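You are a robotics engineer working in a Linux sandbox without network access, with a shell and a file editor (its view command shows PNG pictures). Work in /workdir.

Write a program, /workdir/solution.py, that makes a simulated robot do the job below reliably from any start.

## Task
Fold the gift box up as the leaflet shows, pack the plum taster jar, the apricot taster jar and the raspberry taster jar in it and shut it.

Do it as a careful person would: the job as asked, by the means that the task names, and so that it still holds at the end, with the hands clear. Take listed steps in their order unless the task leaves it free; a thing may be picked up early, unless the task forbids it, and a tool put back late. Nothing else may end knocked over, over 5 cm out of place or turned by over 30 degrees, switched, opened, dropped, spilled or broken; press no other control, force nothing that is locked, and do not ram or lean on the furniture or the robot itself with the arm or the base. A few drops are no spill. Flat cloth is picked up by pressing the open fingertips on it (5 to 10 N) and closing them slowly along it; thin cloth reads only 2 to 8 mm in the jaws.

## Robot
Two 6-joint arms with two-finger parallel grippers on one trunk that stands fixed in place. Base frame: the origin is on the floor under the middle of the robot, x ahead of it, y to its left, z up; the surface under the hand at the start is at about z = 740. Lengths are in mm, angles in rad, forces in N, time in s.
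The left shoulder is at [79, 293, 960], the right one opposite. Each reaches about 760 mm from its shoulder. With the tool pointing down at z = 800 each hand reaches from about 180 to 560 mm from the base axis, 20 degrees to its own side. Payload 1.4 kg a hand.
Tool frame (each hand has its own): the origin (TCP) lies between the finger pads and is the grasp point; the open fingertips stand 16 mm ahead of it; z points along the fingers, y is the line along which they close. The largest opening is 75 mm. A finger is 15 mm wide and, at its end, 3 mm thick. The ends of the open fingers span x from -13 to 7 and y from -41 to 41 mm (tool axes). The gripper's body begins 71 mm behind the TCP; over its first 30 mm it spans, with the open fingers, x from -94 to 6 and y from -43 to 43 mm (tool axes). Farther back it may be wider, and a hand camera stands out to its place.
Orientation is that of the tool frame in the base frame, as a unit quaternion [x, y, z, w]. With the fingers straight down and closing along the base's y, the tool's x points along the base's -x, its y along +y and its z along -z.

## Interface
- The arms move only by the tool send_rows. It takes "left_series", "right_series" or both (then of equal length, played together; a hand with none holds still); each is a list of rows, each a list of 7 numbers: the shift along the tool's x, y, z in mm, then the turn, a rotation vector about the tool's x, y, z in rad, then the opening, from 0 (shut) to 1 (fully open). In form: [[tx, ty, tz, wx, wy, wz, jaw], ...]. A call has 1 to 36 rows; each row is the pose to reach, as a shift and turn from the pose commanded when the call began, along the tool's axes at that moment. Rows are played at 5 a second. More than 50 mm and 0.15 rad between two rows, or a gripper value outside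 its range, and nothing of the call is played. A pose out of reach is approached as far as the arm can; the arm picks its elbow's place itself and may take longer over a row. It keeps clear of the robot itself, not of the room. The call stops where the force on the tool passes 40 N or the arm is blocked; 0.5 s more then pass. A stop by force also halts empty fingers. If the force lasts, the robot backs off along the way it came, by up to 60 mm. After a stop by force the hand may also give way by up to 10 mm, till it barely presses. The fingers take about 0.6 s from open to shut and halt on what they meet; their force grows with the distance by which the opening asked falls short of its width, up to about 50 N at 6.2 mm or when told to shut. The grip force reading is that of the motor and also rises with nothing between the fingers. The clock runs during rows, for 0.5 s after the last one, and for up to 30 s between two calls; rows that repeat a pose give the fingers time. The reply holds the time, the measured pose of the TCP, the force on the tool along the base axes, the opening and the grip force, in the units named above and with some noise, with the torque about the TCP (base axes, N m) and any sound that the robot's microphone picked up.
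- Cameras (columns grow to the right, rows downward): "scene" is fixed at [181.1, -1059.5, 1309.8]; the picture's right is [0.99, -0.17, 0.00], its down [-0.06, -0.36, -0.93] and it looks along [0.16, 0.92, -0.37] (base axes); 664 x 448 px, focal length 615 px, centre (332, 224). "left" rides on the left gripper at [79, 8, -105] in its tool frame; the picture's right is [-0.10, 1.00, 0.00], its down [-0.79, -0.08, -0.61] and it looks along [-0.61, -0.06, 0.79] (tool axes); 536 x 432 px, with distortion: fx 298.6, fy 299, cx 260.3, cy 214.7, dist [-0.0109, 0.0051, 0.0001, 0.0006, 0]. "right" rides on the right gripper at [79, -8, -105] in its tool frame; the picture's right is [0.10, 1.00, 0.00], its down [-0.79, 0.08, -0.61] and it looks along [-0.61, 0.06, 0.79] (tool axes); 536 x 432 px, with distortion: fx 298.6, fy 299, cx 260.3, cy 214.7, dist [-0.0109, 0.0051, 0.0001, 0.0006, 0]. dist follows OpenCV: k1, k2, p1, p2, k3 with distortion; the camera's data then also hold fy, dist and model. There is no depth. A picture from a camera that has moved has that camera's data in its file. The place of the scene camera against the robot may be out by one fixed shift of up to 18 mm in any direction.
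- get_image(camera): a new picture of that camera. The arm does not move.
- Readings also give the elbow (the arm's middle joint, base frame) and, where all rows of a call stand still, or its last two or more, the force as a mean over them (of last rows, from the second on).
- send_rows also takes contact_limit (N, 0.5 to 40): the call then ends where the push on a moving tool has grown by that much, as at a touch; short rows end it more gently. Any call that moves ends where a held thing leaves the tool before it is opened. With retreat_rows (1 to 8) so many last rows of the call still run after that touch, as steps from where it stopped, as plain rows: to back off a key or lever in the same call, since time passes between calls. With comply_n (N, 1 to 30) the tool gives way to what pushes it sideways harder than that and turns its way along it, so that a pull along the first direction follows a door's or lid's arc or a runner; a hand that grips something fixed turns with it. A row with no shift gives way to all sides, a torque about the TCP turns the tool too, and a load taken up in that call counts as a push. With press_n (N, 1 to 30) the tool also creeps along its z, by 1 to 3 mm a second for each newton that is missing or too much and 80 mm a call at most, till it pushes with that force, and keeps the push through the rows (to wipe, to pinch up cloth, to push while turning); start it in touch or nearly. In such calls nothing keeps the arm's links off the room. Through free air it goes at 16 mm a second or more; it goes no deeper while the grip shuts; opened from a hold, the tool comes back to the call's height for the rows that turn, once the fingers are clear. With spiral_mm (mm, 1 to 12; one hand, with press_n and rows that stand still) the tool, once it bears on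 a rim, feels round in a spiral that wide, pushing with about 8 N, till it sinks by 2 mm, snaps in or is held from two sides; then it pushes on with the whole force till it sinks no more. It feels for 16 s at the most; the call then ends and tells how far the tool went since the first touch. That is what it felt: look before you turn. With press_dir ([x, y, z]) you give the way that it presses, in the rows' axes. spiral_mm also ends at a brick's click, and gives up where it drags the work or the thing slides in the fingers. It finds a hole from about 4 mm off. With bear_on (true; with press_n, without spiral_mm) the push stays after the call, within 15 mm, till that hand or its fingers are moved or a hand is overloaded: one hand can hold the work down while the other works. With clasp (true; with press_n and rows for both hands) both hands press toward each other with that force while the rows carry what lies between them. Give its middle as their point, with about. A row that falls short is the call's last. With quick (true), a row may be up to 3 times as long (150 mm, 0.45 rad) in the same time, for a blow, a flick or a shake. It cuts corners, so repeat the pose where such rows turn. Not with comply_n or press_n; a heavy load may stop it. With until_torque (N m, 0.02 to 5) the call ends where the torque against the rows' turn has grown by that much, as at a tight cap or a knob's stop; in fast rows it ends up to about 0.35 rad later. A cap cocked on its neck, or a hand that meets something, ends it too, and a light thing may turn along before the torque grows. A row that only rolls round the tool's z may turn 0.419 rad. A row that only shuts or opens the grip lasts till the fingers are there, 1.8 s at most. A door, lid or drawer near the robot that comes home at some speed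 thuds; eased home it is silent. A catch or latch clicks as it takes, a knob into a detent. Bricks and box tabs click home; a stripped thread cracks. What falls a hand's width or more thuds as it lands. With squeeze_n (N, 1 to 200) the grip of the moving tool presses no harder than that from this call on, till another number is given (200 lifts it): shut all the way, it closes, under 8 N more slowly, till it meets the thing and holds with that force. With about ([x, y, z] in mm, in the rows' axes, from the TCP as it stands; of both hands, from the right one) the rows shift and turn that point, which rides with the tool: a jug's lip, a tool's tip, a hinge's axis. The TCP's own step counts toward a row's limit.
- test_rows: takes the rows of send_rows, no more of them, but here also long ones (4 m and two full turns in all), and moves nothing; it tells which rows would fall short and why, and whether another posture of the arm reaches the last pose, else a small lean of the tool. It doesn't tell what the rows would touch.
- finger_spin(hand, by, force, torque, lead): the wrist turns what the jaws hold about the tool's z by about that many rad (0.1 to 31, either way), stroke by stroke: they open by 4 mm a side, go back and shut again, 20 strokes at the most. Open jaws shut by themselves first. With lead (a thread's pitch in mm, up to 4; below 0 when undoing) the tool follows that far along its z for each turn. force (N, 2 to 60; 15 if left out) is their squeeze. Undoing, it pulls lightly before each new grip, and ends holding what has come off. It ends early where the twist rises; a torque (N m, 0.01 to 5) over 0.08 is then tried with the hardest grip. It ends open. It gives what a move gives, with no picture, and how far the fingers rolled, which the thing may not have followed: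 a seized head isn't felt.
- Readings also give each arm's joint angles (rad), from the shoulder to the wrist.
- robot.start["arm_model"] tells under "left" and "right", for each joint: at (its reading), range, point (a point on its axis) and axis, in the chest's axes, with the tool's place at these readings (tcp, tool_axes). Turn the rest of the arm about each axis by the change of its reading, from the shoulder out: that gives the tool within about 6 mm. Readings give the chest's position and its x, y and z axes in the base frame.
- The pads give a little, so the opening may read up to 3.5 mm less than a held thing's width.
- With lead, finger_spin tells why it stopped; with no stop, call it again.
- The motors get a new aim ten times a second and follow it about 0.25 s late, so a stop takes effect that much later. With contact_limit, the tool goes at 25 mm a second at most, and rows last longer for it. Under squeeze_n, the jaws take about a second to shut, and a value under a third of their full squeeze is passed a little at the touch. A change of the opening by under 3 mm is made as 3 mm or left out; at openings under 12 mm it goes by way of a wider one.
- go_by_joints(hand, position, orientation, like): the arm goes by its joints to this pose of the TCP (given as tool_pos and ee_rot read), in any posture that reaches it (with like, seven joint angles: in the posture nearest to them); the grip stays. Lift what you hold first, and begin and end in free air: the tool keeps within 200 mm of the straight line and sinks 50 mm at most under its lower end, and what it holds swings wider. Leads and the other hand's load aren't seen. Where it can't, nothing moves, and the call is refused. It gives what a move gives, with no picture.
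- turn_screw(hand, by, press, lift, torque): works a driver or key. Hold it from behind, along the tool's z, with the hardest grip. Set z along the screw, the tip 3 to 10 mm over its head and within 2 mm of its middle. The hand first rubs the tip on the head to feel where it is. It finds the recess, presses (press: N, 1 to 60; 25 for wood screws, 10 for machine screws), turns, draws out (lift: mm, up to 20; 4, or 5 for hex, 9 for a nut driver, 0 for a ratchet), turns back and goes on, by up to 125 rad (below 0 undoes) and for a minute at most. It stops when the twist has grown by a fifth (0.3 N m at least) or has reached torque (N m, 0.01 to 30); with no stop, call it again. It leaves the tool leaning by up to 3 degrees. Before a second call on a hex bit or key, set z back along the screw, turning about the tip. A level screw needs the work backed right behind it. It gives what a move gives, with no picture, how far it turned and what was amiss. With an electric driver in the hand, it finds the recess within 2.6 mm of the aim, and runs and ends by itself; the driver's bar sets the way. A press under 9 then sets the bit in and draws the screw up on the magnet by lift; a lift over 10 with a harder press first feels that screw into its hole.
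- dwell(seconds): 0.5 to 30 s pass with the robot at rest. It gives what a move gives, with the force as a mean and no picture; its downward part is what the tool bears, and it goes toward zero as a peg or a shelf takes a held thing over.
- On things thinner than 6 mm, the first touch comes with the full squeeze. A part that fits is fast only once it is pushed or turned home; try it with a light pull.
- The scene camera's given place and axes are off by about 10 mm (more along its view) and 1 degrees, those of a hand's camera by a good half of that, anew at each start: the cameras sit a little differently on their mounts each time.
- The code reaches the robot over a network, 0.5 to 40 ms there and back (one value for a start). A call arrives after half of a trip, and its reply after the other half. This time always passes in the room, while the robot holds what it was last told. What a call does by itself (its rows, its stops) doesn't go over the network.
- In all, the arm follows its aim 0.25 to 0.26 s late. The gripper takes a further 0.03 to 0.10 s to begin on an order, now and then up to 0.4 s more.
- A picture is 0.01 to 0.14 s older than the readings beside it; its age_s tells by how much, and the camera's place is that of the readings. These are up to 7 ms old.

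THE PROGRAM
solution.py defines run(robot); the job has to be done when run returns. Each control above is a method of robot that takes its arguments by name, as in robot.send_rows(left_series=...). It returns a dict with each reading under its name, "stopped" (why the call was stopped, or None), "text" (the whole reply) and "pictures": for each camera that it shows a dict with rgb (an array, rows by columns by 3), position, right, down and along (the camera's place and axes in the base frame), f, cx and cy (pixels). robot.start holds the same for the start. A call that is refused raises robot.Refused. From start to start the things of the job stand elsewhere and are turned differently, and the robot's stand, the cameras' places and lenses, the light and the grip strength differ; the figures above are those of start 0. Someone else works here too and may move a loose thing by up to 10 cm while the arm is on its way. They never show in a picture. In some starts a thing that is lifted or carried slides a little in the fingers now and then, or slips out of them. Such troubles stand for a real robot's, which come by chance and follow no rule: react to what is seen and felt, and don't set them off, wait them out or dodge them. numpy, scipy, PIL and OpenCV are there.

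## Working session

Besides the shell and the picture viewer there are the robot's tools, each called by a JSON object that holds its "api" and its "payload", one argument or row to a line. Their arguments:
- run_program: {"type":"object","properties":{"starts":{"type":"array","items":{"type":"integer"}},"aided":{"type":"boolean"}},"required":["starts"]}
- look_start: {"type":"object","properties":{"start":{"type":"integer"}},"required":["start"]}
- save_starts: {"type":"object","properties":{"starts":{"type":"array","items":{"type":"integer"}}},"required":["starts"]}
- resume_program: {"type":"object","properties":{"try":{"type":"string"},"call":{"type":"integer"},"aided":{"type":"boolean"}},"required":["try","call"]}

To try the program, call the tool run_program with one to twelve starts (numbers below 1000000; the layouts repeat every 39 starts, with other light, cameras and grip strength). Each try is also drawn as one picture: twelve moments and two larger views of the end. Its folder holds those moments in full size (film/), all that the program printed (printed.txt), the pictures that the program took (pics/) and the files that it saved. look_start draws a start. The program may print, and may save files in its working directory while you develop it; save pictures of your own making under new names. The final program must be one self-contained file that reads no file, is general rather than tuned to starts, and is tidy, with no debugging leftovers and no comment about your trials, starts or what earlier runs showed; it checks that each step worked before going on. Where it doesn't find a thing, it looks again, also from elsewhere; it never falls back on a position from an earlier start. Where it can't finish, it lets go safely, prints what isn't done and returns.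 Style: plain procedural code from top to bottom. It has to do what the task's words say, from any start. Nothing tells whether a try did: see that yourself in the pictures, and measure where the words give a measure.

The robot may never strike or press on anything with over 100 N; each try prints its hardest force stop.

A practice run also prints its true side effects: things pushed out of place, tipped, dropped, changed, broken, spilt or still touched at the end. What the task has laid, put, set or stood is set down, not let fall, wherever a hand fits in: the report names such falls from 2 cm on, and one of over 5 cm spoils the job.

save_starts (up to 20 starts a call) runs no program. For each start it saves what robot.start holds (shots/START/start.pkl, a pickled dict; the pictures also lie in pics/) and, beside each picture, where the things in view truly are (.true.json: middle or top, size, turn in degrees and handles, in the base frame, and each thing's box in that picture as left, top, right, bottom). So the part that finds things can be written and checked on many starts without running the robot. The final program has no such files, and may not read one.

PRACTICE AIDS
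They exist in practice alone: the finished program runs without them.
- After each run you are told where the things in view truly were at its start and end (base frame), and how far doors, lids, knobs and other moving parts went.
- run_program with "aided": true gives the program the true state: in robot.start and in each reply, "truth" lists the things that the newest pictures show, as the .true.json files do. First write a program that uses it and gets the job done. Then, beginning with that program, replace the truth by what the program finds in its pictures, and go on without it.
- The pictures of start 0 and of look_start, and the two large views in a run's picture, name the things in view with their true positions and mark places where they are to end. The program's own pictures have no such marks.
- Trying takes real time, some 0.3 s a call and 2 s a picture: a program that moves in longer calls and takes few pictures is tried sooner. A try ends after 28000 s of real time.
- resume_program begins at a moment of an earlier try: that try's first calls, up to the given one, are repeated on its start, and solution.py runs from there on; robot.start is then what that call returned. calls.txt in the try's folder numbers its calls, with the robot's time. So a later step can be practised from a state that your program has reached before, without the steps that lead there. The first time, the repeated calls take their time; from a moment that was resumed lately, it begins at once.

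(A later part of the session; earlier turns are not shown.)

```bash
cd /workdir && cat src/c_see* src/d_prep*
```

```text
# ---------------------------------------------------------------- seeing

def lens(picture):
    return dict(C=V(*picture['position']), R=V(picture['right'], picture['down'], picture['along']).T,
                f=V(picture['f'], picture.get('fy', picture['f'])), c=V(picture['cx'], picture['cy']),
                d=V(*picture.get('dist', np.zeros(5))))


def project(cam, P):
    q = (P - cam['C']) @ cam['R']
    x, y = q[..., 0] / np.maximum(q[..., 2], 5), q[..., 1] / np.maximum(q[..., 2], 5)
    k1, k2, p1, p2, k3 = cam['d']
    r = np.minimum(x * x + y * y, 3)
    g = 1 + r * (k1 + r * (k2 + r * k3))
    u = np.stack([x * g + 2 * p1 * x * y + p2 * (r + 2 * x * x), y * g + p1 * (r + 2 * y * y) + 2 * p2 * x * y], -1)
    return np.clip(u * cam['f'] + cam['c'], -4000, 4000)


def sample(image, u, outside=0):
    w = u.reshape(-1, u.shape[-2], 2).astype(np.float32)
    out = cv2.remap(image, w[..., 0], w[..., 1], cv2.INTER_LINEAR, borderMode=cv2.BORDER_CONSTANT, borderValue=outside)
    return out.reshape(u.shape[:-1] + image.shape[2:])


def normals(cam, P, T):
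    u = project(cam, P)
    t = unit(project(cam, P + T) - u)
    return u, np.stack([t[:, 1], -t[:, 0]], 1)


def find_steps(level, inside, outside, u, n, reach):
    """Along each normal, the offset at which a run of `inside` pixels turns into one of `outside` pixels."""
    s = np.arange(-reach - 4, reach + 4.1, .5)
    L, A, B = (sample(image, u[:, None] + n[:, None] * s[:, None]) for image in (level, inside, outside))
    k, rows = np.arange(8, len(s) - 8), np.arange(len(u))
    fits = (A[:, k - 4] + A[:, k - 6] + A[:, k - 8]) * (B[:, k + 4] + B[:, k + 6] + B[:, k + 8]) > 4.5
    score = fits * np.maximum(L[:, k - 2] - L[:, k + 2], 0) * (1 - .4 * np.abs(s[k]) / reach)
    near = k[score.argmax(1)][:, None] + np.arange(-4, 5)
    w = np.maximum(L[rows[:, None], near - 1] - L[rows[:, None], near + 1], 0) ** 2 + 1e-9
    return (w * s[near]).sum(1) / w.sum(1), score.max(1) > 0


def solve(residual, x, prior, cov, free, scale):
    """A robust Gauss-Newton step on the free values of x; gives x, its covariance and the residuals."""
    r0 = residual(x)
    J = np.zeros((len(r0), len(x)))
    for i in free:
        J[:, i] = (residual(x + 1e-5 * (np.arange(len(x)) == i)) - r0) / 1e-5
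    root = np.linalg.cholesky(cov)
    A, r, r0 = J @ root, r0, r0 + J @ (prior - x)
    for _ in range(4):
        w = 1 / (scale ** 2 + r * r)
        inverse = np.linalg.inv(A.T @ (A * w[:, None]) + np.eye(len(x)))
        u = -inverse @ (A.T @ (w * r0))
        r = r0 + A @ u
    return prior + root @ u, root @ inverse @ root.T, r


def finger_outline(gap):
    g, P, T = gap / 2, [], []
    back = V((2, g + 27.5, -50), (2, g + 19.1, -30), (2, g + 10, -9.5), (2, g + 7.7, 2), (2, g + 5.6, 13))
    end = V((3.3, g + 3.4, 16.6), (3.3, g + 1, 16.6))
    pad = V((1, g, 13.6), (-6.2, g, 12.7), (-16.7, g, .9), (-21.4, g, -5.3), (-31.7, g, -20.5))
    for line, step in ((back, 3), (end, .4), (pad, 2.5)):
        p, t = along(line, step)
        P += [p, p * [1, -1, 1]]
        T += [-t, t * [1, -1, 1]]
    return np.vstack(P), np.vstack(T)


def fit_mount(picture, p, R, gap):
    """A hand camera's place in the tool frame: as given, and as the outline of the open fingers shows it."""
    cam = lens(picture)
    cam.update(C=(cam['C'] - p) @ R, R=R.T @ cam['R'])

    def moved(v):
        return dict(cam, C=cam['C'] + v[:3], R=turn(v[3:]) @ cam['R'])

    light = cv2.GaussianBlur(picture['rgb'].max(2).astype(np.float32), (0, 0), .8)
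    P, T = finger_outline(gap)
    n = normals(cam, P, T)[1][::3]
    shifts = np.stack(np.meshgrid(*[np.arange(-21, 22, 1.5)] * 3), -1).reshape(-1, 1, 3)
    u = project(cam, P[::3] - shifts)
    contrast = sample(np.log(light + 5), u + 4 * n, 0) - sample(np.log(light + 5), u - 4 * n, 9)
    v = np.r_[shifts[np.clip(contrast, -.3, .6).mean(1).argmax(), 0], 0, 0, 0]
    u, n = normals(moved(v), P, T)
    limit = np.sqrt(np.median(sample(light, u[None] + 5 * n)) * np.median(sample(light, u[None] - 5 * n)))
    dark = (light < limit).astype(np.float32)
    for reach in (6, 3, 2):
        u, n = normals(moved(v), P, T)
        s, good = find_steps(-light, dark, 1 - dark, u, n, reach)
        seen = u + n * s[:, None]
        v = solve(lambda w: ((project(moved(w), P) - seen) * n).sum(1)[good], v, np.zeros(6),
                  np.diag([900] * 3 + [4e-5] * 3), range(6), reach / 2)[0]
    return cam, moved(v)


def colours(rgb):
    """Which pixels are card and which table, judged against the table's green in this picture."""
    image = cv2.GaussianBlur(rgb.astype(np.float32), (0, 0), 1.) + 3
    a, b = np.log(image[..., 0] / image[..., 1]), np.log(image[..., 2] / image[..., 1])
    lit = image[..., 1] > 28
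    green, brown = lit & (a - .35 * b < .045) & (a + b < -.15), lit & (a - .35 * b > .25)
    if green.mean() > .03:
        a0, b0 = np.median(a[green]), np.median(b[green])
    elif brown.any():
        a0, b0 = np.median(a[brown]) - .36, np.median(b[brown]) + .19
    else:
        a0, b0 = -.12, -.24
    a, b = a - a0, b - b0
    table = lit & (a < .12) & (a > -.15) & (np.abs(b) < .14) & (a + b < .17)
    card = lit & (a > .24) & (a < .62) & (b < -.08) & (b > -.5)
    return dict(level=image[..., 0] - image[..., 1] * np.exp(a0 + .18), card=card.astype(np.float32),
                table=table.astype(np.float32), jam=cv2.blur(np.float32(a + np.maximum(b, 0) > .42), (5, 5)))


def snap(camera):
    """A new picture, with its colours and what is needed to place its camera."""
    return view_of(camera, S['robot'].get_image(camera=camera)['pictures'][camera])


def view_of(camera, picture):
    view = dict(colours(picture['rgb']), camera=camera, rgb=picture['rgb'], lens=lens(picture))
    if camera in HANDS:
        given, fitted = S['mount'][camera]
        R = view['lens']['R'] @ given['R'].T
        view.update(q=joints_for(camera, view['lens']['C'] - R @ given['C'], R), lens=fitted)
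    return view


def camera_of(view, x):
    """The view's camera in the base frame, as the values x have it."""
    cam, e = view['lens'], x[ERRORS[view['camera']]]
    if view['camera'] == 'scene':
        return dict(cam, C=cam['C'] + e[:3], R=turn(e[3:]) @ cam['R'])
    p, R = true_pose(view['camera'], view['q'], x)
    M = R @ turn(e[12:15])
    return dict(cam, C=p + R @ TIP + M @ (cam['C'] - TIP), R=M @ cam['R'])


def camera_on_box(view, x):
    cam, axes = camera_of(view, x), rz(x[2])
    return dict(cam, C=(cam['C'] - V(x[0], x[1], TABLE)) @ axes, R=axes.T @ cam['R'])


def card_mask(cam, frames, shape):
    """Where the box covers a picture of twice the size."""
    mask = np.zeros((shape[0] * 2, shape[1] * 2), np.uint8)
    for name, (R, t) in frames.items():
        a, b = (np.round(project(cam, (OUTLINES[name] + z * UP) @ R.T + t) * 8 + 2).astype(np.int32) for z in (0, 3))
        for polygon in [a, b] + [np.array([a[i], a[i + 1], b[i + 1], b[i]]) for i in range(len(a) - 1)]:
            cv2.fillPoly(mask, [polygon], 1, shift=2)
    return mask


def silhouette(cam, angles, shape):
    """The rims' points on the box's silhouette: place on the blank, pixel, outward normal and panel."""
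    frames = folded(angles)
    mask, out = card_mask(cam, frames, shape), []
    for i, (name, (R, t)) in enumerate(frames.items()):
        P, T = RIMS[name]
        u, n = normals(cam, P @ R.T + t, T @ R.T)
        n *= np.sign(((project(cam, (P + np.cross(T, UP)) @ R.T + t) - u) * n).sum(1))[:, None]
        top = project(cam, (P + 3 * UP) @ R.T + t)
        upper = ((top - u) * n).sum(1) > 0
        P, u = P + np.outer(upper, 3 * UP), np.where(upper[:, None], top, u)
        covered = sample(mask, np.array([u + 2 * n, u + 4 * n]) * 2 + .5, 1).any(0)
        ahead = (P @ R.T + t - cam['C']) @ cam['R'][:, 2] > 25
        out.append(np.c_[P, u, n, np.full(len(P), i)][ahead & ~covered])
    out = np.vstack(out)
    return out[:, :3], out[:, 3:5], out[:, 5:7], out[:, 7].astype(int)


def rim_errors(view, x, P, owner, seen, n):
    R, t = (np.array(part)[owner] for part in zip(*folded(x[FOLDS]).values()))
    return ((project(camera_on_box(view, x), np.einsum('nij,nj->ni', R, P) + t) - seen) * n).sum(1)


def fit_box(views, x, reaches):
    """Moves the belief, beginning at x, till the box's silhouette lies on the card's edges; counts the points that do."""
    free = np.concatenate([BOX, FOLDS] + [ERRORS[view['camera']] for view in views])
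    for view in views:
        if view['camera'] in HANDS:
            loosen(ERRORS[view['camera']][15:], PLAY, 0)
    for reach in reaches:
        edges = []
        for view in views:
            P, u, n, owner = silhouette(camera_on_box(view, x), x[FOLDS], view['card'].shape)
            if len(P):
                s, good = find_steps(view['level'], view['card'], view['table'], u, n, reach)
                edges.append((view, P[good], owner[good], (u + n * s[:, None])[good], n[good]))
        if sum(len(edge[1]) for edge in edges) < 15:
            return 0
        x, cov, r = solve(lambda y: np.concatenate([rim_errors(view, y, *edge) for view, *edge in edges]),
                          x, S['x'], S['cov'], free, max(reach / 3, 1.5))
    S['x'], S['cov'] = x, cov
    return int((np.abs(r) < 1.5).sum())


def evidence(view):
    """At half size, what each pixel costs if the box covers it: table speaks against it, card over the table for it."""
    cam = camera_of(view, S['x'])
    v, u = np.mgrid[:view['card'].shape[0]:2, :view['card'].shape[1]:2]
    rays = np.dstack([(np.dstack([u, v]) - cam['c']) / cam['f'], np.ones(u.shape)]) @ cam['R'].T
    hit = cam['C'] + rays * ((TABLE - cam['C'][2]) / np.minimum(rays[..., 2:], -1e-3))
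    over_table = (hit[..., 0] > S['near']) & (hit[..., 0] < S['far']) & (np.abs(hit[..., 1]) < 750)
    return cam, 1.5 * view['table'][::2, ::2] - view['card'][::2, ::2] * over_table


def misfit(proofs, x):
    panels = [(OUTLINES[name] + 1.5 * UP) @ R.T + t for name, (R, t) in folded(x[FOLDS]).items()]
    corners, ends = np.vstack(panels) @ rz(x[2]).T + V(x[0], x[1], TABLE), np.cumsum([len(panel) for panel in panels])
    cost = 0
    for cam, price in proofs:
        mask = np.zeros(price.shape, np.uint8)
        for polygon in np.split(np.round(project(cam, corners) * 2).astype(np.int32), ends[:-1]):
            cv2.fillPoly(mask, [polygon], 1, shift=2)
        cost += price[mask > 0].sum()
    return cost


def match_pose(proofs, x, step):
    """Shifts and turns the box in ever smaller steps to where it covers card and no table."""
    best = misfit(proofs, x)
    while step > 1.5:
        trials = [x + sign * size * (np.arange(len(x)) == i) for i, size in enumerate((step, step, step / 2.5)) for sign in (-1, 1)]
        costs = [misfit(proofs, trial) for trial in trials]
        if min(costs) < best:
            x, best = trials[np.argmin(costs)], min(costs)
        else:
            step /= 2
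    return x


def match_fold(proofs, x, name):
    """Tries all angles of a crease; where the pictures do not tell, it stays near the believed one."""
    changes = np.arange(-120, 121, 4)
    changes = changes[(fold(name) + changes > -25) & (fold(name) + changes < 135)]
    trials = [np.where(np.arange(len(x)) == FOLD[name], fold(name) + change, x) for change in changes]
    return trials[np.argmin([misfit(proofs, trial) for trial in trials] + 6 * np.sqrt(np.abs(changes)))]


def calibrate_by(view):
    """Learns from one view of the flat blank, whose camera may still be far off."""
    return fit_box([view], match_pose([evidence(view)], S['x'], 16), (20, 12, 6, 3, 2))


def find_blank(views):
    proofs = [evidence(view) for view in views]
    starts = [np.r_[V(400, 0) - (rz(yaw) @ HUB)[:2], yaw, S['x'][3:]] for yaw in range(0, 360, 30)]
    best = min((match_pose(proofs, x, 48) for x in starts), key=lambda x: misfit(proofs, x))
    loosen(BOX, V(25, 25, 5), best[BOX])
    return sum(calibrate_by(view) for view in views)


def find_box(views, expected):
    """Finds the box's pose and all its angles; `expected` has the angles that the last step should have left."""
    for name, angle in expected.items():
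        S['x'][FOLD[name]] = angle
    proofs, x = [evidence(view) for view in views], S['x']
    for step in (24, 4):
        x = match_pose(proofs, x, step)
        for name in expected:
            x = match_fold(proofs, x, name)
    loosen(BOX, V(6, 6, 3), x[BOX])
    for name, i in FOLD.items():
        loosen(i, 7 if name in expected else 3 if abs(x[i]) > 4 and name not in S['latched'] else .7, S['latched'].get(name, x[i]))
    return fit_box(views, S['x'], (10, 6, 3, 2))


def grid(centre, half, step):
    x, y = np.mgrid[-half[0]:half[0] + 1:step, -half[1]:half[1] + 1:step]
    return np.dstack([x + centre[0], y + centre[1], np.full(x.shape, TABLE)])


ROOM = grid((500, 0), (400, 700), 5)


def cell(points):
    index = np.round((points[..., :2] - ROOM[0, 0, :2]) / 5).astype(int)
    return np.clip(index[..., 0], 0, ROOM.shape[0] - 1), np.clip(index[..., 1], 0, ROOM.shape[1] - 1)


def map_table(views, blank=True):
    """Finds the table's near edge and how far each place of it lies from what stands at its back."""
    free = np.uint8(sum(sample(view['table'], project(camera_of(view, S['x']), ROOM)) for view in views) > .5)
    free = cv2.morphologyEx(free, cv2.MORPH_OPEN, np.ones((3, 3)))
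    S['near'], S['far'] = ROOM[np.argmax(free.mean(1) > .12), 0, 0], 700
    if blank:
        for outline in OUTLINES.values():
            cv2.fillPoly(free, [np.int32(cell(V(*[on_box(*point) for point in outline]))).T[:, ::-1].copy()], 1)
        free = cv2.morphologyEx(free, cv2.MORPH_CLOSE, np.ones((15, 15)))
        S['free'], blocked = free, (free == 0) & (ROOM[..., 0] > 480) & (np.abs(ROOM[..., 1]) < 300)
        blocked[-1] = True
        S['room'], S['far'] = 5 * cv2.distanceTransform(np.uint8(~blocked), cv2.DIST_L2, 5), ROOM[blocked][:, 0].min()


def jar_scores(views, places):
    """How well a jar fits at each place of a grid: neither table nor box where it would stand, and these all round it."""
    step = places[1, 0, 0] - places[0, 0, 0]
    r = np.linalg.norm(grid((0, 0), (30, 30), step)[..., :2], axis=2)
    disc, ring, score = np.float32(r < 21 - step / 2), np.float32((r > 22 + step / 2) & (r <= 30)), 0
    for view in views:
        box = card_mask(camera_on_box(view, S['x']), folded(S['x'][FOLDS]), view['card'].shape)[::2, ::2]
        ground = np.maximum(view['table'], view['card'] * cv2.dilate(box, np.ones((7, 7))))
        cuts = [project(camera_of(view, S['x']), places + z * UP) for z in (2, 19, 36)]
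        thing, jam, bare, around = (cv2.filter2D(sum(sample(image, u) for u in cuts) / 3, -1, shape / shape.sum()) for image, shape
                                    in ((1 - ground, disc), (view['jam'] * (1 - ground), disc), (ground, disc), (ground, ring)))
        score = score + thing * around * np.minimum(3 * jam, 1) - bare / 2
    return score


def peaks(score, places, least, apart):
    """Up to three places that score more than `least` and lie so far apart, the best first."""
    found = []
    while score.max() > least and len(found) < 3:
        found.append(places.reshape(-1, 3)[score.argmax()])
        score = score * (np.linalg.norm(places - found[-1], axis=2) > apart)
    return found


def find_jars(rounds):
    """The places where jars seem to stand on the table in any of these rounds of views."""
    possible = (np.abs(in_box(ROOM)) > V(120, 76, 1)).any(2) & (ROOM[..., 0] > S['near'] + 10) & (S['room'] > 15)
    return peaks(np.max([jar_scores(views, ROOM) for views in rounds], axis=0) * possible, ROOM, .3, 60)


def cap_scores(view, places):
    """How well the checked cap of an upright jar fits over each place of a millimetre grid."""
    blue = sample(view['rgb'][..., 2].astype(np.float32), project(camera_of(view, S['x']), places + JAR_HEIGHT * UP))
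    xx, xy, yy = (cv2.Sobel(cv2.GaussianBlur(np.log(blue + 15), (0, 0), 1.1), -1, i, 2 - i) for i in (2, 1, 0))
    white_spots = np.clip(-(xx + yy) / 2 - np.hypot((xx - yy) / 2, xy), 0, .4) / .4
    r = np.linalg.norm(grid((0, 0), (25, 25), 1)[..., :2], axis=2)
    disc, ring = np.float32(r < 20), np.float32((r > 20) & (r < 25))
    return cv2.filter2D(white_spots, -1, disc / disc.sum() - .3 * ring / ring.sum())


def find_jar_near(view, place):
    places = grid(place, (150, 150), 1)
    jars = peaks(cap_scores(view, places) * (S['room'][cell(places)] > 15), places, .06, 40)
    return min(jars, key=lambda jar: norm(jar - place), default=None)


def jars_in_box(views):
    """The places, in the box's frame, of the jars that the hands' cameras see standing in it."""
    places = grid((0, 0), (95, 60), 1) * LEVEL
    score = np.mean([cap_scores(view, on_box(0, 0, 3) + places @ box_axes().T) for view in views if view['camera'] in HANDS], axis=0)
    return peaks(score * (np.abs(places) < V(72, 36, 1)).all(2), places, .045, 38)


def viewpoint(hand, number):
    """Poses from which a hand's camera sees the box; the other hand can be at its own of the same number."""
    ahead, out, z, yaw, lean = ((-72, 180, 215, -66, 13), (-120, 150, 190, -35, 10), (0, 190, 190, -90, 8))[number % 3]
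    centre = V(np.clip(S['x'][0], 370, 430), np.clip(S['x'][1], -60, 60), TABLE)
    return to(centre + V(ahead, out * SIDE[hand], z), rz(yaw * SIDE[hand]) @ tool(0, lean), 75, ZERO, TIP, v=45)


def pictures_from(waypoints):
    move({hand: [waypoints[hand], to()] for hand in HANDS})
    return [snap(camera) for camera in ('scene', *HANDS)]


def go_to_rest():
    """After a stop the commanded poses are known only roughly; going by the joints sets them anew."""
    move({hand: [rest(hand)] for hand in HANDS})
    for hand in HANDS if S['adrift'] else ():
        swing(hand, rest(hand)['P'], DOWN)
    S['adrift'] = False


def survey(expected={}):
    """Looks at the box with all three cameras, from other places if it does not show well; gives the views."""
    belief = S['x'], S['cov']
    for number in range(3):
        S['x'], S['cov'] = map(np.copy, belief)
        views = pictures_from({hand: viewpoint(hand, number) for hand in HANDS})
        if find_box(views, expected) > 200:
            go_to_rest()
            return views
    raise Lost


def attempt(action, *args, expect={}):
    """Does one thing to the box, withdraws if a move of it is stopped, and looks at what has come of it."""
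    try:
        action(*args)
    except Halted:
        withdraw()
    return survey(expect() if callable(expect) else expect)


def pictures_of_table(number):
    pitch, yaw, out = ((25, 0, 330), (-4, 0, 330), (12, 25, 320), (8, -20, 300))[number]
    return pictures_from({hand: to(V(290 + pitch, out * SIDE[hand], 940 + pitch), rz(yaw * SIDE[hand]) @ tool(0, pitch), 75, ZERO, TIP, v=45)
                          for hand in HANDS})


def jars_on_table(count):
    rounds = []
    for number in range(4):
        rounds.append(pictures_of_table(number))
        jars = find_jars(rounds)
        if len(jars) >= count:
            break
    return jars[:count]


def find_everything():
    """Finds the blank and the free table, and learns the cameras' and the arms' errors on the way."""
    views = [view_of(camera, S['robot'].start['pictures'][camera]) for camera in ('scene', *HANDS)]
    for hand in HANDS:
        swing(hand, rest(hand)['P'], DOWN)
    for number in range(3):
        views += pictures_of_table(number)
        map_table(views, False)
        if find_blank(views[-6:]) > 300:
            views += pictures_from({hand: viewpoint(hand, 0) for hand in HANDS})
            found = find_box(views[-3:], {}) > 100
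            map_table(views)
            return found
    return False


def calibrate():
    """Each hand looks at the flat blank in several postures, which tells the errors of its joints."""
    for hand in HANDS:
        s, hub = SIDE[hand], on_box(*HUB)
        for offset, R in [(V(-20, s * 90, 170), tool(0, 10, 0)), (V(20, s * 30, 110), tool(-s * 90, 15, -s * 25)),
                          (V(-40, s * 130, 100), tool(s * 15, 0, s * 15)), (V(30, s * 20, 70), tool(-s * 30, 30, 0))]:
            move({hand: [to(hub + offset, R, v=45), to()]})
            calibrate_by(snap(hand))
        move({hand: [to(hub + V(0, s * 100, 190), tool(0, 20), v=45), rest(hand)]})


# ---------------------------------------------------------------- the jars

GRIP_HEIGHT = 35


def bearing(hand, place):
    d = place[:2] - shoulder(hand)[:2]
    return np.degrees(np.arctan2(d[1], d[0]))


def distance(hand, place):
    return np.linalg.norm(place[..., :2] - shoulder(hand)[:2], axis=-1)


def hand_for(jar):
    return 'left' if jar[1] > -30 else 'right'


def pick(hand, jar, pitch):
    """Looks at the jar from close by and grips it; gives the place under the jaws, or None if it is not in them."""
    for _ in range(3):
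        heading = rz(bearing(hand, jar))
        R = heading @ tool(0, pitch)
        move({hand: [to(jar + GRIP_HEIGHT * UP - 80 * R[:, 2], R, 75, ZERO, ZERO, v=45), to()]})
        jar, before = find_jar_near(snap(hand), jar), jar; st(f'jar {jar} {before}')
        if jar is None or hand_for(jar) != hand and distance(hand, jar) > 520:
            break
        if norm(jar - before) < 20:
            place = jar - 3 * heading[:, 0]
            if grasp(hand, place + GRIP_HEIGHT * UP, R):
                return place
            break
    back_off(hand)
    return None


def grasp(hand, P, R):
    if move({hand: [to(P - 45 * R[:, 2], R), to(P - 12 * R[:, 2], v=15), to(P, v=6), to()]}):
        move({hand: [to(gap=0, n=2), to(n=3)]}, squeeze_n=30); st('picked', hand)
    return holding(hand)


def holding(hand):
    return 33 < opening(hand) < 50


def back_off(hand):
    open_jaws(hand, 75)
    move({hand: [to(at(hand) + 80 * UP, F=ZERO), rest(hand)]})


def carry(hand, jar, way):
    """Carries the jar along the way; where that is stopped, it puts the jar back. Tells whether it has arrived."""
    R = S['aim'][hand]['R']
    arrived = move({hand: way}, carrying=True) and holding(hand); st('carried', hand)
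    if not arrived and holding(hand):
        move({hand: [to(at(hand) * LEVEL + 850 * UP), to(jar + 110 * UP, R), *set_down(jar + GRIP_HEIGHT * UP)]}, carrying=True)
    move({hand: [to(F=ZERO)]})
    return arrived


def set_down(P):
    return [to(P + 8 * UP, v=12), to(P - 2 * UP, v=4), to(F=-2 * UP), to()]


def parked(jar):
    return abs(jar[1]) > 395 and jar[0] > 320 and 356 < distance(hand_for(jar), jar) < 520


def gap_to_way(place, a, b):
    u = np.clip(((place - a) * (b - a)).sum(-1) / (((b - a) ** 2).sum(-1) + 1), 0, 1)
    return np.linalg.norm(place - a - (b - a) * u[..., None], axis=-1)


def carrying_height(jar, goal, others):
    return GRIP_HEIGHT + (47 if any(gap_to_way(other, jar, goal) < 80 for other in others) else 16)


def park(jar, others):
    """Carries a jar, low over the table, to the nearest free place beside the room that the folding needs."""
    hand = hand_for(jar)
    reach, pitch = distance(hand, ROOM), np.interp(distance(hand, jar), (230, 300, 465, 610), (-6, 10, 10, 42))
    good = (cv2.erode(S['free'], np.ones((17, 17))) > 0) & (np.abs(ROOM[..., 1] * SIDE[hand] - 490) <= 70) & (ROOM[..., 0] >= 340)
    good &= (reach > 372) & (reach < min(495, 455 + 4 * pitch))
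    cost = np.linalg.norm(ROOM - jar, axis=2) + 1e4 * ~good
    for other in others:
        cost += 1e4 * (np.linalg.norm(ROOM - other, axis=2) < 110) + 100 * (gap_to_way(other, jar, ROOM) < 90)
    goal = ROOM.reshape(-1, 3)[cost.argmin()]
    jar = pick(hand, jar, pitch) if cost.min() < 1e4 else None
    if jar is not None:
        lift = carrying_height(jar, goal, others)
        carry(hand, jar, [to(jar + lift * UP, F=UP, v=12), to(goal + lift * UP, rz(bearing(hand, goal)) @ tool(0, pitch), v=30),
                          *set_down(goal + GRIP_HEIGHT * UP)])
        back_off(hand)


def clear_the_room():
    for _ in range(8):
        jars = sorted(jars_on_table(3), key=lambda jar: (parked(jar), distance(hand_for(jar), jar)))
        if len(jars) < 3 or parked(jars[0]):
            break
        go_to_rest()
        park(jars[0], jars[1:])
    go_to_rest()
    return len(jars) == 3 and parked(jars[0])


# ---------------------------------------------------------------- placing the flat blank

PRESS_POINTS = V(*[(x, y, 3) for x in (-115, -70, 0, 70, 115) for y in (-80, -30, 30, 80)],
                 *[(x, 0, 3) for x in (-190, -150, 150, 190)], *[(x, y, 3) for x in (-60, 0, 60) for y in (130, 180, 235)])


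def placed(pose, points):
    return V(pose[0], pose[1], TABLE) + points @ rz(pose[2]).T


def between(a, b, shift, spin):
    """The pose on the way from a to b, with these shares of the hub's shift and of the turn about the hub."""
    yaw = a[2] + spin * wrap(b[2] - a[2])
    return V(*((1 - shift) * placed(a, HUB) + shift * placed(b, HUB) - rz(yaw) @ HUB)[:2], yaw)


def off_by(goal):
    return max(norm(S['x'][:2] - goal[:2]), 3.5 * abs(wrap(S['x'][2] - goal[2])))


def room_round(pose):
    return S['room'][cell(placed(pose, np.vstack([RIMS[name][0] for name in PANELS])))].min()


def plan_drag(goal):
    """The longest part of the way that two fingers can make without the blank meeting anything, and their points."""
    start = S['x'][BOX]
    ends = [between(start, goal - V(short, 0, 0), shift, spin)
            for short in (0, 30) for shift in (0, .3, .6, 1) for spin in (0, .25, .5, .75, 1)]
    for end in sorted(ends, key=lambda end: norm(placed(goal, HUB) - placed(end, HUB)) + 3.5 * abs(wrap(goal[2] - end[2]))):
        way = [between(start, end, u, u) for u in np.linspace(0, 1, 7)]
        P = V(*[placed(pose, PRESS_POINTS) for pose in way])
        alone = {hand: np.min([545 - distance(hand, P), P[..., 0] - max(275, S['near'] + 20), P[..., 1] * SIDE[hand] + 60], axis=(0, 1))
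                 for hand in HANDS}
        apart = P[:, :, None] - P[:, None]
        score = np.minimum(np.minimum(apart[..., 1] / 2 - 65, np.linalg.norm(apart, axis=3) - 170).min(0),
                           np.minimum(alone['left'][:, None], alone['right']))
        if off_by(end) > 8 and score.max() > 0 and min(map(room_round, way)) >= min(room_round(start), 10):
            return end, PRESS_POINTS[list(np.unravel_index(score.argmax(), score.shape))]
    return None, None


def drag(end, points, force=9):
    start = S['x'][BOX]
    count = int(np.linalg.norm(placed(end, points) - placed(start, points), axis=1).max() / 10) + 2
    way = V(*[placed(between(start, end, u, u), points) for u in np.linspace(0, 1, count + 1)])
    down, across, up = {}, {}, {}
    for hand, path in zip(HANDS, way.transpose(1, 0, 2)):
        pitches = np.interp(path[:, 0], (280, 340), (0, 10)) + np.clip((distance(hand, path) - 440) / 4, 0, 25)
        axes = [rx(-8 * SIDE[hand]) @ rz(bearing(hand, P) / 2) @ tool(0, pitch) for P, pitch in zip(path, pitches)]
        down[hand] = [to(path[0] + 70 * UP, axes[0], 0, ZERO, TIP, v=45), *touch_down(path[0], force)]
        across[hand] = [to(b - 3 * UP, R, F=force * (.42 * (b - a) / max(norm(b - a), 3) - UP), v=45)
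                        for a, b, R in zip(path, path[1:], axes[1:])] + [to(n=2)]
        up[hand] = [to(F=ZERO, n=2), to(path[-1] + 70 * UP), rest(hand)]
    if move(down) and move(across):
        for _ in range(3):
            st('dragged', 'left'); st('dragged', 'right')
            lagging = [hand for hand in HANDS if (S['aim'][hand]['P'] - at(hand)) @ unit(S['aim'][hand]['F'] * LEVEL) > 5]
            if not lagging:
                break
            move({hand: [to(F=S['aim'][hand]['F'] + np.clip(.6 * missing_force(hand), -2, 2), n=3), to()] for hand in lagging})
    move(up)
    S['x'][BOX] = end


def working_pose():
    """In front of the robot with the lid to one side, so that the hands can work on both long walls."""
    best = max(390, S['near'] + 80)
    return min((V(x, -35 * s, 90 - 90 * s) for s in (1, -1) for x in np.arange(best, 355, -5)),
               key=lambda pose: abs(wrap(pose[2] - S['x'][2])) + best - pose[0] + 30 * max(0, 16 - room_round(pose)))


def place_blank():
    goal = working_pose(); st(f'goal {goal}')
    for tolerance in (14, 14, 14, 18, 22, 26, 30, 30):
        if off_by(goal) < tolerance and S['x'][0] > 353:
            break
        end, points = plan_drag(goal); st(f'drag {end} {points is not None and points[:, :2].ravel()}')
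        if end is None:
            break
        attempt(drag, end, points)
    return off_by(goal) < 35
```

```bash
cd /workdir && cat src/d_fold* src/e_side*
```

```text
# ---------------------------------------------------------------- folding
# The work frame is the box's own, turned by quarter turns to lie nearest to the base frame. Its flaps then point
# to the left and right, and each is worked by the hand of its side. `out` counts toward that hand's side.

def work_axes():
    return rz((S['x'][2] + 45) % 90 - 45)


def spot(hand, ahead, out, z):
    return on_box(0, 0, 0) + work_axes() @ V(ahead, out * SIDE[hand], z)


def push(hand, ahead, out, up):
    return work_axes() @ V(ahead, out * SIDE[hand], up)


def leaning(hand, pitch, inward, yaw=0):
    """The fingers point ahead by `pitch` and toward the other hand's side by `inward`."""
    return work_axes() @ tool(yaw * SIDE[hand], pitch, -inward * SIDE[hand])


def outer_tip(hand, gap):
    return TIP + V(0, SIDE[hand] * gap / 2, 0)


def inner_tip(hand, gap):
    return TIP - V(0, SIDE[hand] * gap / 2, 0)


def touch_down(P, force):
    return [to(P + 15 * UP), to(P - 3 * UP, v=4.5), to(), to(F=-force * UP)]


def hold(hand, ahead, out, R, force=14, z=3):
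    P = spot(hand, ahead, out, z)
    go(hand, to(P + 80 * UP, R, 0, ZERO, TIP, v=45), *touch_down(P, force))


def arc(hand, ahead, crease, angle, radius, moment=0, z=1.5):
    """The waypoint on the underside of a flap that stands at this angle, pushing with the crease's moment."""
    s, c = sincos(angle)
    return dict(P=spot(hand, ahead, crease + radius * c + 1.5 * s, z + radius * s - 1.5 * c),
                F=push(hand, 0, -s, c) * moment / radius)


def face(name, x, y, z, angle, force=0):
    """The waypoint at a point of a panel folded to this angle, pushing on its outer face."""
    angles = S['x'][FOLDS]
    angles[CREASES.index(name)] = angle
    R, t = folded(angles)[name]
    return dict(P=on_box(*(R @ V(x, y, z) + t)), F=box_axes() @ R[:, 2] * force)


def prise(hand, ahead, pin_at, edge, pitch, roll):
    """Bends a flat flap up a little: one finger pins the card by its crease, the other grips its edge and rolls."""
    grip = edge - pin_at
    wide = min(75, grip + 11)
    go(hand, to(spot(hand, ahead, pin_at, 80), leaning(hand, pitch, 4), wide, ZERO, inner_tip(hand, wide), v=45),
       to(spot(hand, ahead, pin_at, 28)), to())
    if fit_box([snap(hand)], S['x'], (8, 4, 2)) < 30:
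        return back_off(hand)
    pin = spot(hand, ahead, pin_at, 3)
    go(hand, *touch_down(pin, 10), to(pin - 3 * UP, gap=grip - 3, t=inner_tip(hand, grip), n=3), to(n=2), squeeze_n=20); st('shut', hand)
    held = opening(hand)
    go(hand, to(gap=held - 4, F=push(hand, 0, -2, -18)), to(n=2), to(R=leaning(hand, pitch, -6), gap=held - 7, n=5),
       to(R=leaning(hand, pitch, -roll), gap=held - 11, n=(roll - 6) / 4), squeeze_n=15); st('rolled', hand)
    S['aim'][hand]['gap'] = min(75, opening(hand) + 12)
    go(hand, to(F=ZERO), to(pin + 35 * UP), to(spot(hand, ahead, edge + 20, 90), t=TIP, v=35), rest(hand), squeeze_n=200)


def edge_height(name):
    R, t = folded(S['x'][FOLDS])[name]
    return (OUTLINES[name] @ R.T + t)[:, 2].max()


def wedge(hand, ahead, edge):
    return [to(spot(hand, ahead, edge + 30, 70), leaning(hand, 5, 45), 40, ZERO, outer_tip(hand, 40), v=45),
            to(spot(hand, ahead, edge + 14, 14)),
            to(spot(hand, ahead, edge + 10, 1.5), v=5), to(spot(hand, ahead, edge - 8, 1.5), v=5)]


def press_crease(hand, ahead, radius, pitch):
    """Presses an over-folded wall down from above, which sets its crease, and lets it rise again."""
    go(hand, to(arc(hand, ahead, 54, 143, radius)['P'], leaning(hand, pitch, 16), F=push(hand, 0, -1, -9)),
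       to(arc(hand, ahead, 54, 152, radius)['P'], F=push(hand, 0, -3, -24)), to(n=6)); st('pressed', hand)
    go(hand, to(**arc(hand, ahead, 54, 143, radius, 200)),
       *[to(**arc(hand, ahead, 54, a, radius), R=leaning(hand, pitch, 30)) for a in (130, 115, 100, 88)])


def hold_base(hand, force):
    hold(hand, 20, 35, leaning(hand, 1, 50), force)


def leave_base(hand):
    go(hand, to(F=ZERO), to(spot(hand, 20, 50, 14)), to(spot(hand, 20, 200, 70), v=35), rest(hand))


def lift_lid(hand):
    """Swings lid and back wall up together, so that a finger fits behind the wall when they have sprung back."""
    hold_base(OTHER[hand], 12); st('hold', OTHER[hand])
    go(hand, *wedge(hand, -10, 263)); st('under', hand)
    go(hand, *[to(**arc(hand, -10, 54, a, r, 190), v=30) for a, r in (
        (2, 201), (5, 200), (10, 199), (16, 198), (24, 196), (32, 194), (40, 191), (50, 188), (60, 185), (70, 185),
        (80, 185), (90, 185), (100, 185), (108, 185))]); st('108', hand)
    go(hand, to(F=ZERO), *[to(**arc(hand, -10, 54, a, r), v=40) for a, r in ((95, 187), (80, 190), (65, 195), (60, 225), (58, 260))],
       to(spot(hand, -10, 290, 200), v=40), rest(hand))
    leave_base(OTHER[hand])


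def fold_back_wall(hand):
    hold_base(OTHER[hand], 14); st('hold', OTHER[hand])
    go(hand, to(spot(hand, -10, 270, 100), leaning(hand, 5, 65), 0, ZERO, TIP, v=40), to(spot(hand, -10, 125, 35), v=30),
       *[to(**arc(hand, -10, 54, a, 50, 200 * min(1, (a - 40) / 50)), R=leaning(hand, 5, 65 - (a - 50) * .35))
         for a in range(50, 141, 10)], to(F=push(hand, 0, -1, -6))); st('140', hand)
    leave_base(OTHER[hand]); st('alone', hand)
    press_crease(hand, -10, 49, 10)
    go(hand, to(spot(hand, -10, 110, 55), leaning(hand, 5, 50)), to(spot(hand, -10, 220, 90), v=35), rest(hand))


def over_lid(hand):
    """Waypoints from the hand's rest, over the standing lid, to above the base."""
    return [to(V(330, 250 * SIDE[hand], 1000), tool(0, 20), v=45), to(spot(hand, 10, -5, 240), leaning(hand, 33, 4), v=45),
            to(spot(hand, 15, -15, 170), leaning(hand, 24, 3), v=45), to(spot(hand, 5, -13, 90), leaning(hand, 16, -4), v=45),
            to(spot(hand, 5, 6, 40), leaning(hand, 7, -3))]


def fold_front_wall(hand):
    other = OTHER[hand]
    go(other, to(gap=0), *over_lid(other), to(R=leaning(other, 2, -1)),
       *touch_down(spot(other, 5, 7, 3), 23)); st('hold', other)

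    def sweep(a, r, moment):
        gap = max(20, 40 - a / 4)
        return to(**arc(hand, -26, 54, a, r, moment), R=leaning(hand, min(25, 5 + a / 5), min(58, 45 + a / 8), min(25, a / 4)),
                  gap=gap, t=outer_tip(hand, gap))

    go(hand, *wedge(hand, -26, 108)); st('under', hand)
    go(hand, *[sweep(a, max(43, 48 - a / 6), 195) for a in (8, 16, 24, 32, *range(40, 151, 10))], to(F=push(hand, 0, -1, -7))); st('140', hand)
    go(other, to(F=ZERO), *over_lid(other)[::-1], rest(other)); st('alone', hand)
    press_crease(hand, -26, 46, 8)
    go(hand, to(spot(hand, -26, 68, 75)), to(spot(hand, -26, 130, 100), v=35), rest(hand))


def lid_hand():
    return 'left' if abs(wrap(S['x'][2])) < 90 else 'right'


def raise_long_walls():
    back, front = lid_hand(), OTHER[lid_hand()]
    calibrate()
    survey()
    for _ in range(18):
        if min(fold('front'), fold('back')) > 78:
            break
        if edge_height('front') < 8.5:
            attempt(prise, front, 22, 46, 108.7, 12, 32, expect={'front': 11})
        elif edge_height('tuck') < 8 and fold('back') < 28:
            attempt(prise, back, -10, 205.7, 264, 15, 32, expect={'tuck': 12})
        elif fold('back') < 28:
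            attempt(lift_lid, back, expect={'back': 43, 'lid': 2, 'tuck': 15})
        elif fold('back') <= 78:
            attempt(fold_back_wall, back, expect={'back': 83, 'lid': 2, 'tuck': 15, 'left back ear': -10, 'right back ear': -10})
        else:
            attempt(fold_front_wall, front, expect={'front': 85, 'left front ear': -10, 'right front ear': -10})
    return min(fold('front'), fold('back')) > 70


def carry_box(hand, goal):
    """Takes the box by its front wall and slides it to the goal."""
    start, grip, turned = S['x'][BOX], V(-40 * SIDE[hand], -57, 28), wrap(goal[2] - S['x'][2])
    pitch = np.interp(start[0], (340, 400), (3, 18)) if abs(turned) > 45 else 0
    R = rz(start[2] - 90 + 90 * SIDE[hand])
    go(hand, *over_lid(hand)[:2 if pitch else 0], to(on_box(*grip) + 70 * UP, R @ tool(0, pitch), 50, ZERO, TIP, v=45), to(on_box(*grip)), to())
    go(hand, to(gap=0, n=4), squeeze_n=20); st('gripped', hand)
    way = []
    for u in (1 - np.cos(np.linspace(.3, np.pi, 20))) / 2:
        x, y = start[:2] + (goal - start)[:2] * u ** 2
        way.append(to(placed((x, y, start[2] + turned * u), grip + UP), rz(turned * u) @ R @ tool(0, pitch * (1 - u))))
    go(hand, *way, to(n=2)); st('turned', hand)
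    go(hand, to(gap=50, n=3), to(S['aim'][hand]['P'] + 70 * UP), to(spot(hand, -90, 120, 150), v=35), rest(hand), squeeze_n=200)
    S['x'][BOX] = goal


def turn_box():
    """Sets the box with its lid away from the robot, so that each hand has one of its sides."""
    goal, hand = V(max(412, S['near'] + 85), -15, -90), lid_hand()
    for _ in range(3):
        if off_by(goal) < 22:
            break
        attempt(carry_box, hand, goal)
    return off_by(goal) < 45


def fold_ear(hand, wall):
    name, s, d = f'{hand} {wall} ear', SIDE[hand], 1 if wall == 'back' else -1

    def sweep(a, force):
        tilt = max(0, a - 100) * .2 * d + 13 * (d > 0)
        return to(**face(name, -s * np.interp(a, (30, 90), (137, 133)), d * np.interp(a, (90, 170), (77, 68)), -6, a, force),
                  R=work_axes() @ tool(-90 * s, tilt, -s * np.interp(a, (40, 110), (53, 45))))

    P = face(name, -s * 137, d * 77, -22, fold(name))['P']
    go(hand, to(P + push(hand, 0, 60, 50), sweep(0, 0)['R'], 0, ZERO, TIP, v=45), to(P),
       *[sweep(a, 1.4) for a in range(-10, 171, 15)], to(n=2)); st('ear', hand)
    go(hand, *[sweep(a, 0) for a in (145, 125, 105, 85, 65)], to(spot(hand, 0, 190, 80), v=35))


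def fold_side_ears(hand, walls):
    for wall in walls:
        fold_ear(hand, wall)


def draw_walls_in(hand):
    """Sets the front and back walls upright: the fingers' edges press on both ears and draw them together."""
    R = work_axes() @ rz(-5 * SIDE[hand]) @ tool(90 * SIDE[hand], 0, -52 * SIDE[hand])
    go(hand, to(spot(hand, 0, 190, 110), leaning(hand, 10, 45)), to(spot(hand, 0, 150, 100), R, 70, t=V(-19, 0, -3), v=45))
    for wide in (72, 62):
        go(hand, to(spot(hand, 0, 99, 70), gap=wide, n=2), to(), to(spot(hand, 0, 99, 50), v=5), to(F=-7 * UP),
           to(spot(hand, 0, 99, 45), gap=30, n=7), to()); st('in', hand)
        go(hand, to(F=ZERO), to(spot(hand, 0, 99, 70)))
    go(hand, to(spot(hand, 0, 170, 100), v=35), to(spot(hand, 0, 190, 110), leaning(hand, 10, 45), t=TIP), rest(hand))


def hold_box(hand, force=16):
    hold(hand, -8, 45, leaning(hand, 22, 12), force)


def leave_box(hand):
    return [to(F=ZERO), to(spot(hand, -14, 45, 90), v=30), to(spot(hand, -60, 130, 150), v=45), rest(hand)]


def raise_side(hand):
    go(hand, *wedge(hand, 0, 204)); st('under', hand)
    go(hand, *[to(**arc(hand, 0, 98.3, a, r, 110), v=30) for a, r in (
        (3, 97), (8, 96), (15, 95), (24, 94), (34, 93), (45, 92), (56, 92), (67, 92), (78, 92), (90, 92))]); st('97', hand)
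    go(hand, to(F=ZERO), *[to(**arc(hand, 0, 98.3, a, r), v=40) for a, r in ((75, 96), (60, 102), (48, 110), (45, 150))],
       to(spot(hand, 0, 260, 140), t=TIP, v=35))


def on_side(hand, out, z, gap, lean, outward=0, up=0, **pace):
    """The waypoint of the inner finger's tip, with the jaws astride a side wall."""
    return to(spot(hand, -2, out, z), leaning(hand, 22, lean), gap, push(hand, 0, outward, up), inner_tip(hand, gap), **pace)


def roll_side(hand):
    """One finger rolls the wall top and the inner wall over the ears; the other ends behind the outer wall."""
    finger, clicks = functools.partial(on_side, hand), S['clicks']
    go(hand, to(spot(hand, 0, 250, 70), leaning(hand, 10, 55), 0, ZERO, TIP, v=45), finger(180, 25, 0, 62, v=30),
       finger(162, 31, 0, 62), finger(152, 44, 0, 60, -1, 1), finger(137, 58, 10, 58, -1.2, .8),
       finger(120, 66, 20, 58, -1.4), finger(102, 68, 30, 58, -1.8, -.5), finger(97, 68, 32, 58, -6, -2, n=3),
       finger(91, 66, 32, 58, -6, -5, n=2), finger(87, 61, 32, 58, -4, -9, n=2))
    go(hand, finger(83, 53, 32, 58, -3, -20, n=3), to(n=3)); st('ridge', hand)
    for _ in range(3):
        if S['clicks'] > clicks:
            break
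        go(hand, finger(82, 53, 34, 50, -2, -7), finger(76, 50, 36, 36, -1, -5), finger(70, 43, 38, 20, 0, -4),
           finger(69, 32, 38, 8, .5, -3), finger(74, 24, 30, 0, 1, -3), finger(82, 22, 20, 0, 0, -1)); st('c', hand)
        slide_tabs_home(hand)
        go(hand, finger(84, 36, 17, 4, -1.5), finger(82, 48, 22, 28, -2), finger(82, 58, 32, 58, -2.5)); st('back', hand)
        press_wall_top(hand)
    leave_side(hand)


def press_wall_top(hand):
    go(hand, on_side(hand, 80, 60, 42, 58, -2), on_side(hand, 80, 51, 42, 58, -3, -20, n=3), to(n=3)); st('set', hand)


def leave_side(hand):
    go(hand, to(F=ZERO), to(spot(hand, -10, 115, 95)), to(spot(hand, -10, 190, 110), v=40))


def level_wall_top(hand):
    go(hand, on_side(hand, 190, 110, 42, 58, v=45), on_side(hand, 105, 85, 42, 58, v=30), on_side(hand, 82, 70, 42, 58))
    press_wall_top(hand)
    leave_side(hand)


def slide_tabs_home(hand):
    """Pinches the double wall lightly and slides down it, which takes the inner wall along till its tabs click."""
    clicks = S['clicks']
    for gap in (8, 8.2, 7.8, 8.4, 8):
        go(hand, to(spot(hand, -2, 95, 36), gap=gap, F=ZERO, t=V(-8, 0, 4)), to(n=4)); st(f"pinch {S['reply'][hand + '_finger_force']}", hand)
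        if S['reply'][hand + '_finger_force'] < 22:
            go(hand, to(F=-14 * UP), to(spot(hand, 4, 95, 33), F=-26 * UP, n=4), to(n=2)); st('slid', hand)
            go(hand, to(spot(hand, -2, 95, in_box(at(hand))[2] + 4), F=ZERO))
        open_jaws(hand, 15); st('open', hand)
        if S['clicks'] > clicks:
            break
        go(hand, to(spot(hand, -2, 95, 36), v=8))


def prise_side(hand):
    attempt(prise, hand, 0, 150, 213.2, 23, 42, expect={f'{hand} top': 1, f'{hand} inner': 14})


def with_box_held(hand, action, *args):
    hold_box(OTHER[hand]); st('hold', OTHER[hand])
    action(hand, *args)
    move({hand: [rest(hand)], OTHER[hand]: leave_box(OTHER[hand])})


def fold_ears():
    for hand in HANDS:
        for _ in range(3):
            if edge_height(f'{hand} inner') < 7:
                prise_side(hand)
    for hand in HANDS:
        for _ in range(3):
            walls = [wall for wall in ('front', 'back') if fold(f'{hand} {wall} ear') < 65]
            if walls:
                attempt(with_box_held, hand, fold_side_ears, walls, expect={f'{hand} {wall} ear': 83 for wall in walls})
    for least in (90, 79, 76):
        if min(fold('front'), fold('back')) < least:
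            attempt(draw_walls_in, 'right', expect={'front': 86, 'back': 85})
    return min(fold(name) for name in CREASES if 'ear' in name) > 55


def fold_side(hand):
    names = [f'{hand} outer', f'{hand} top', f'{hand} inner']
    for _ in range(7):
        clicks = S['clicks']
        if fold(names[0]) >= 28:
            attempt(with_box_held, hand, roll_side, expect=lambda: dict(zip(names, (90, 90, 88) if S['clicks'] > clicks else (70, 50, 20))))
        elif edge_height(names[2]) >= 7:
            attempt(with_box_held, hand, raise_side, expect=dict(zip(names, (40, 3, 8))))
        else:
            prise_side(hand)
        if S['clicks'] > clicks and fold(names[0]) > 80:
            S['latched'].update({names[1]: 93, names[2]: 87, f'{hand} front ear': 90, f'{hand} back ear': 90})
            attempt(with_box_held, hand, level_wall_top)
            return True
    return False


def fold_sides():
    return fold_side('right') and fold_side('left')
```

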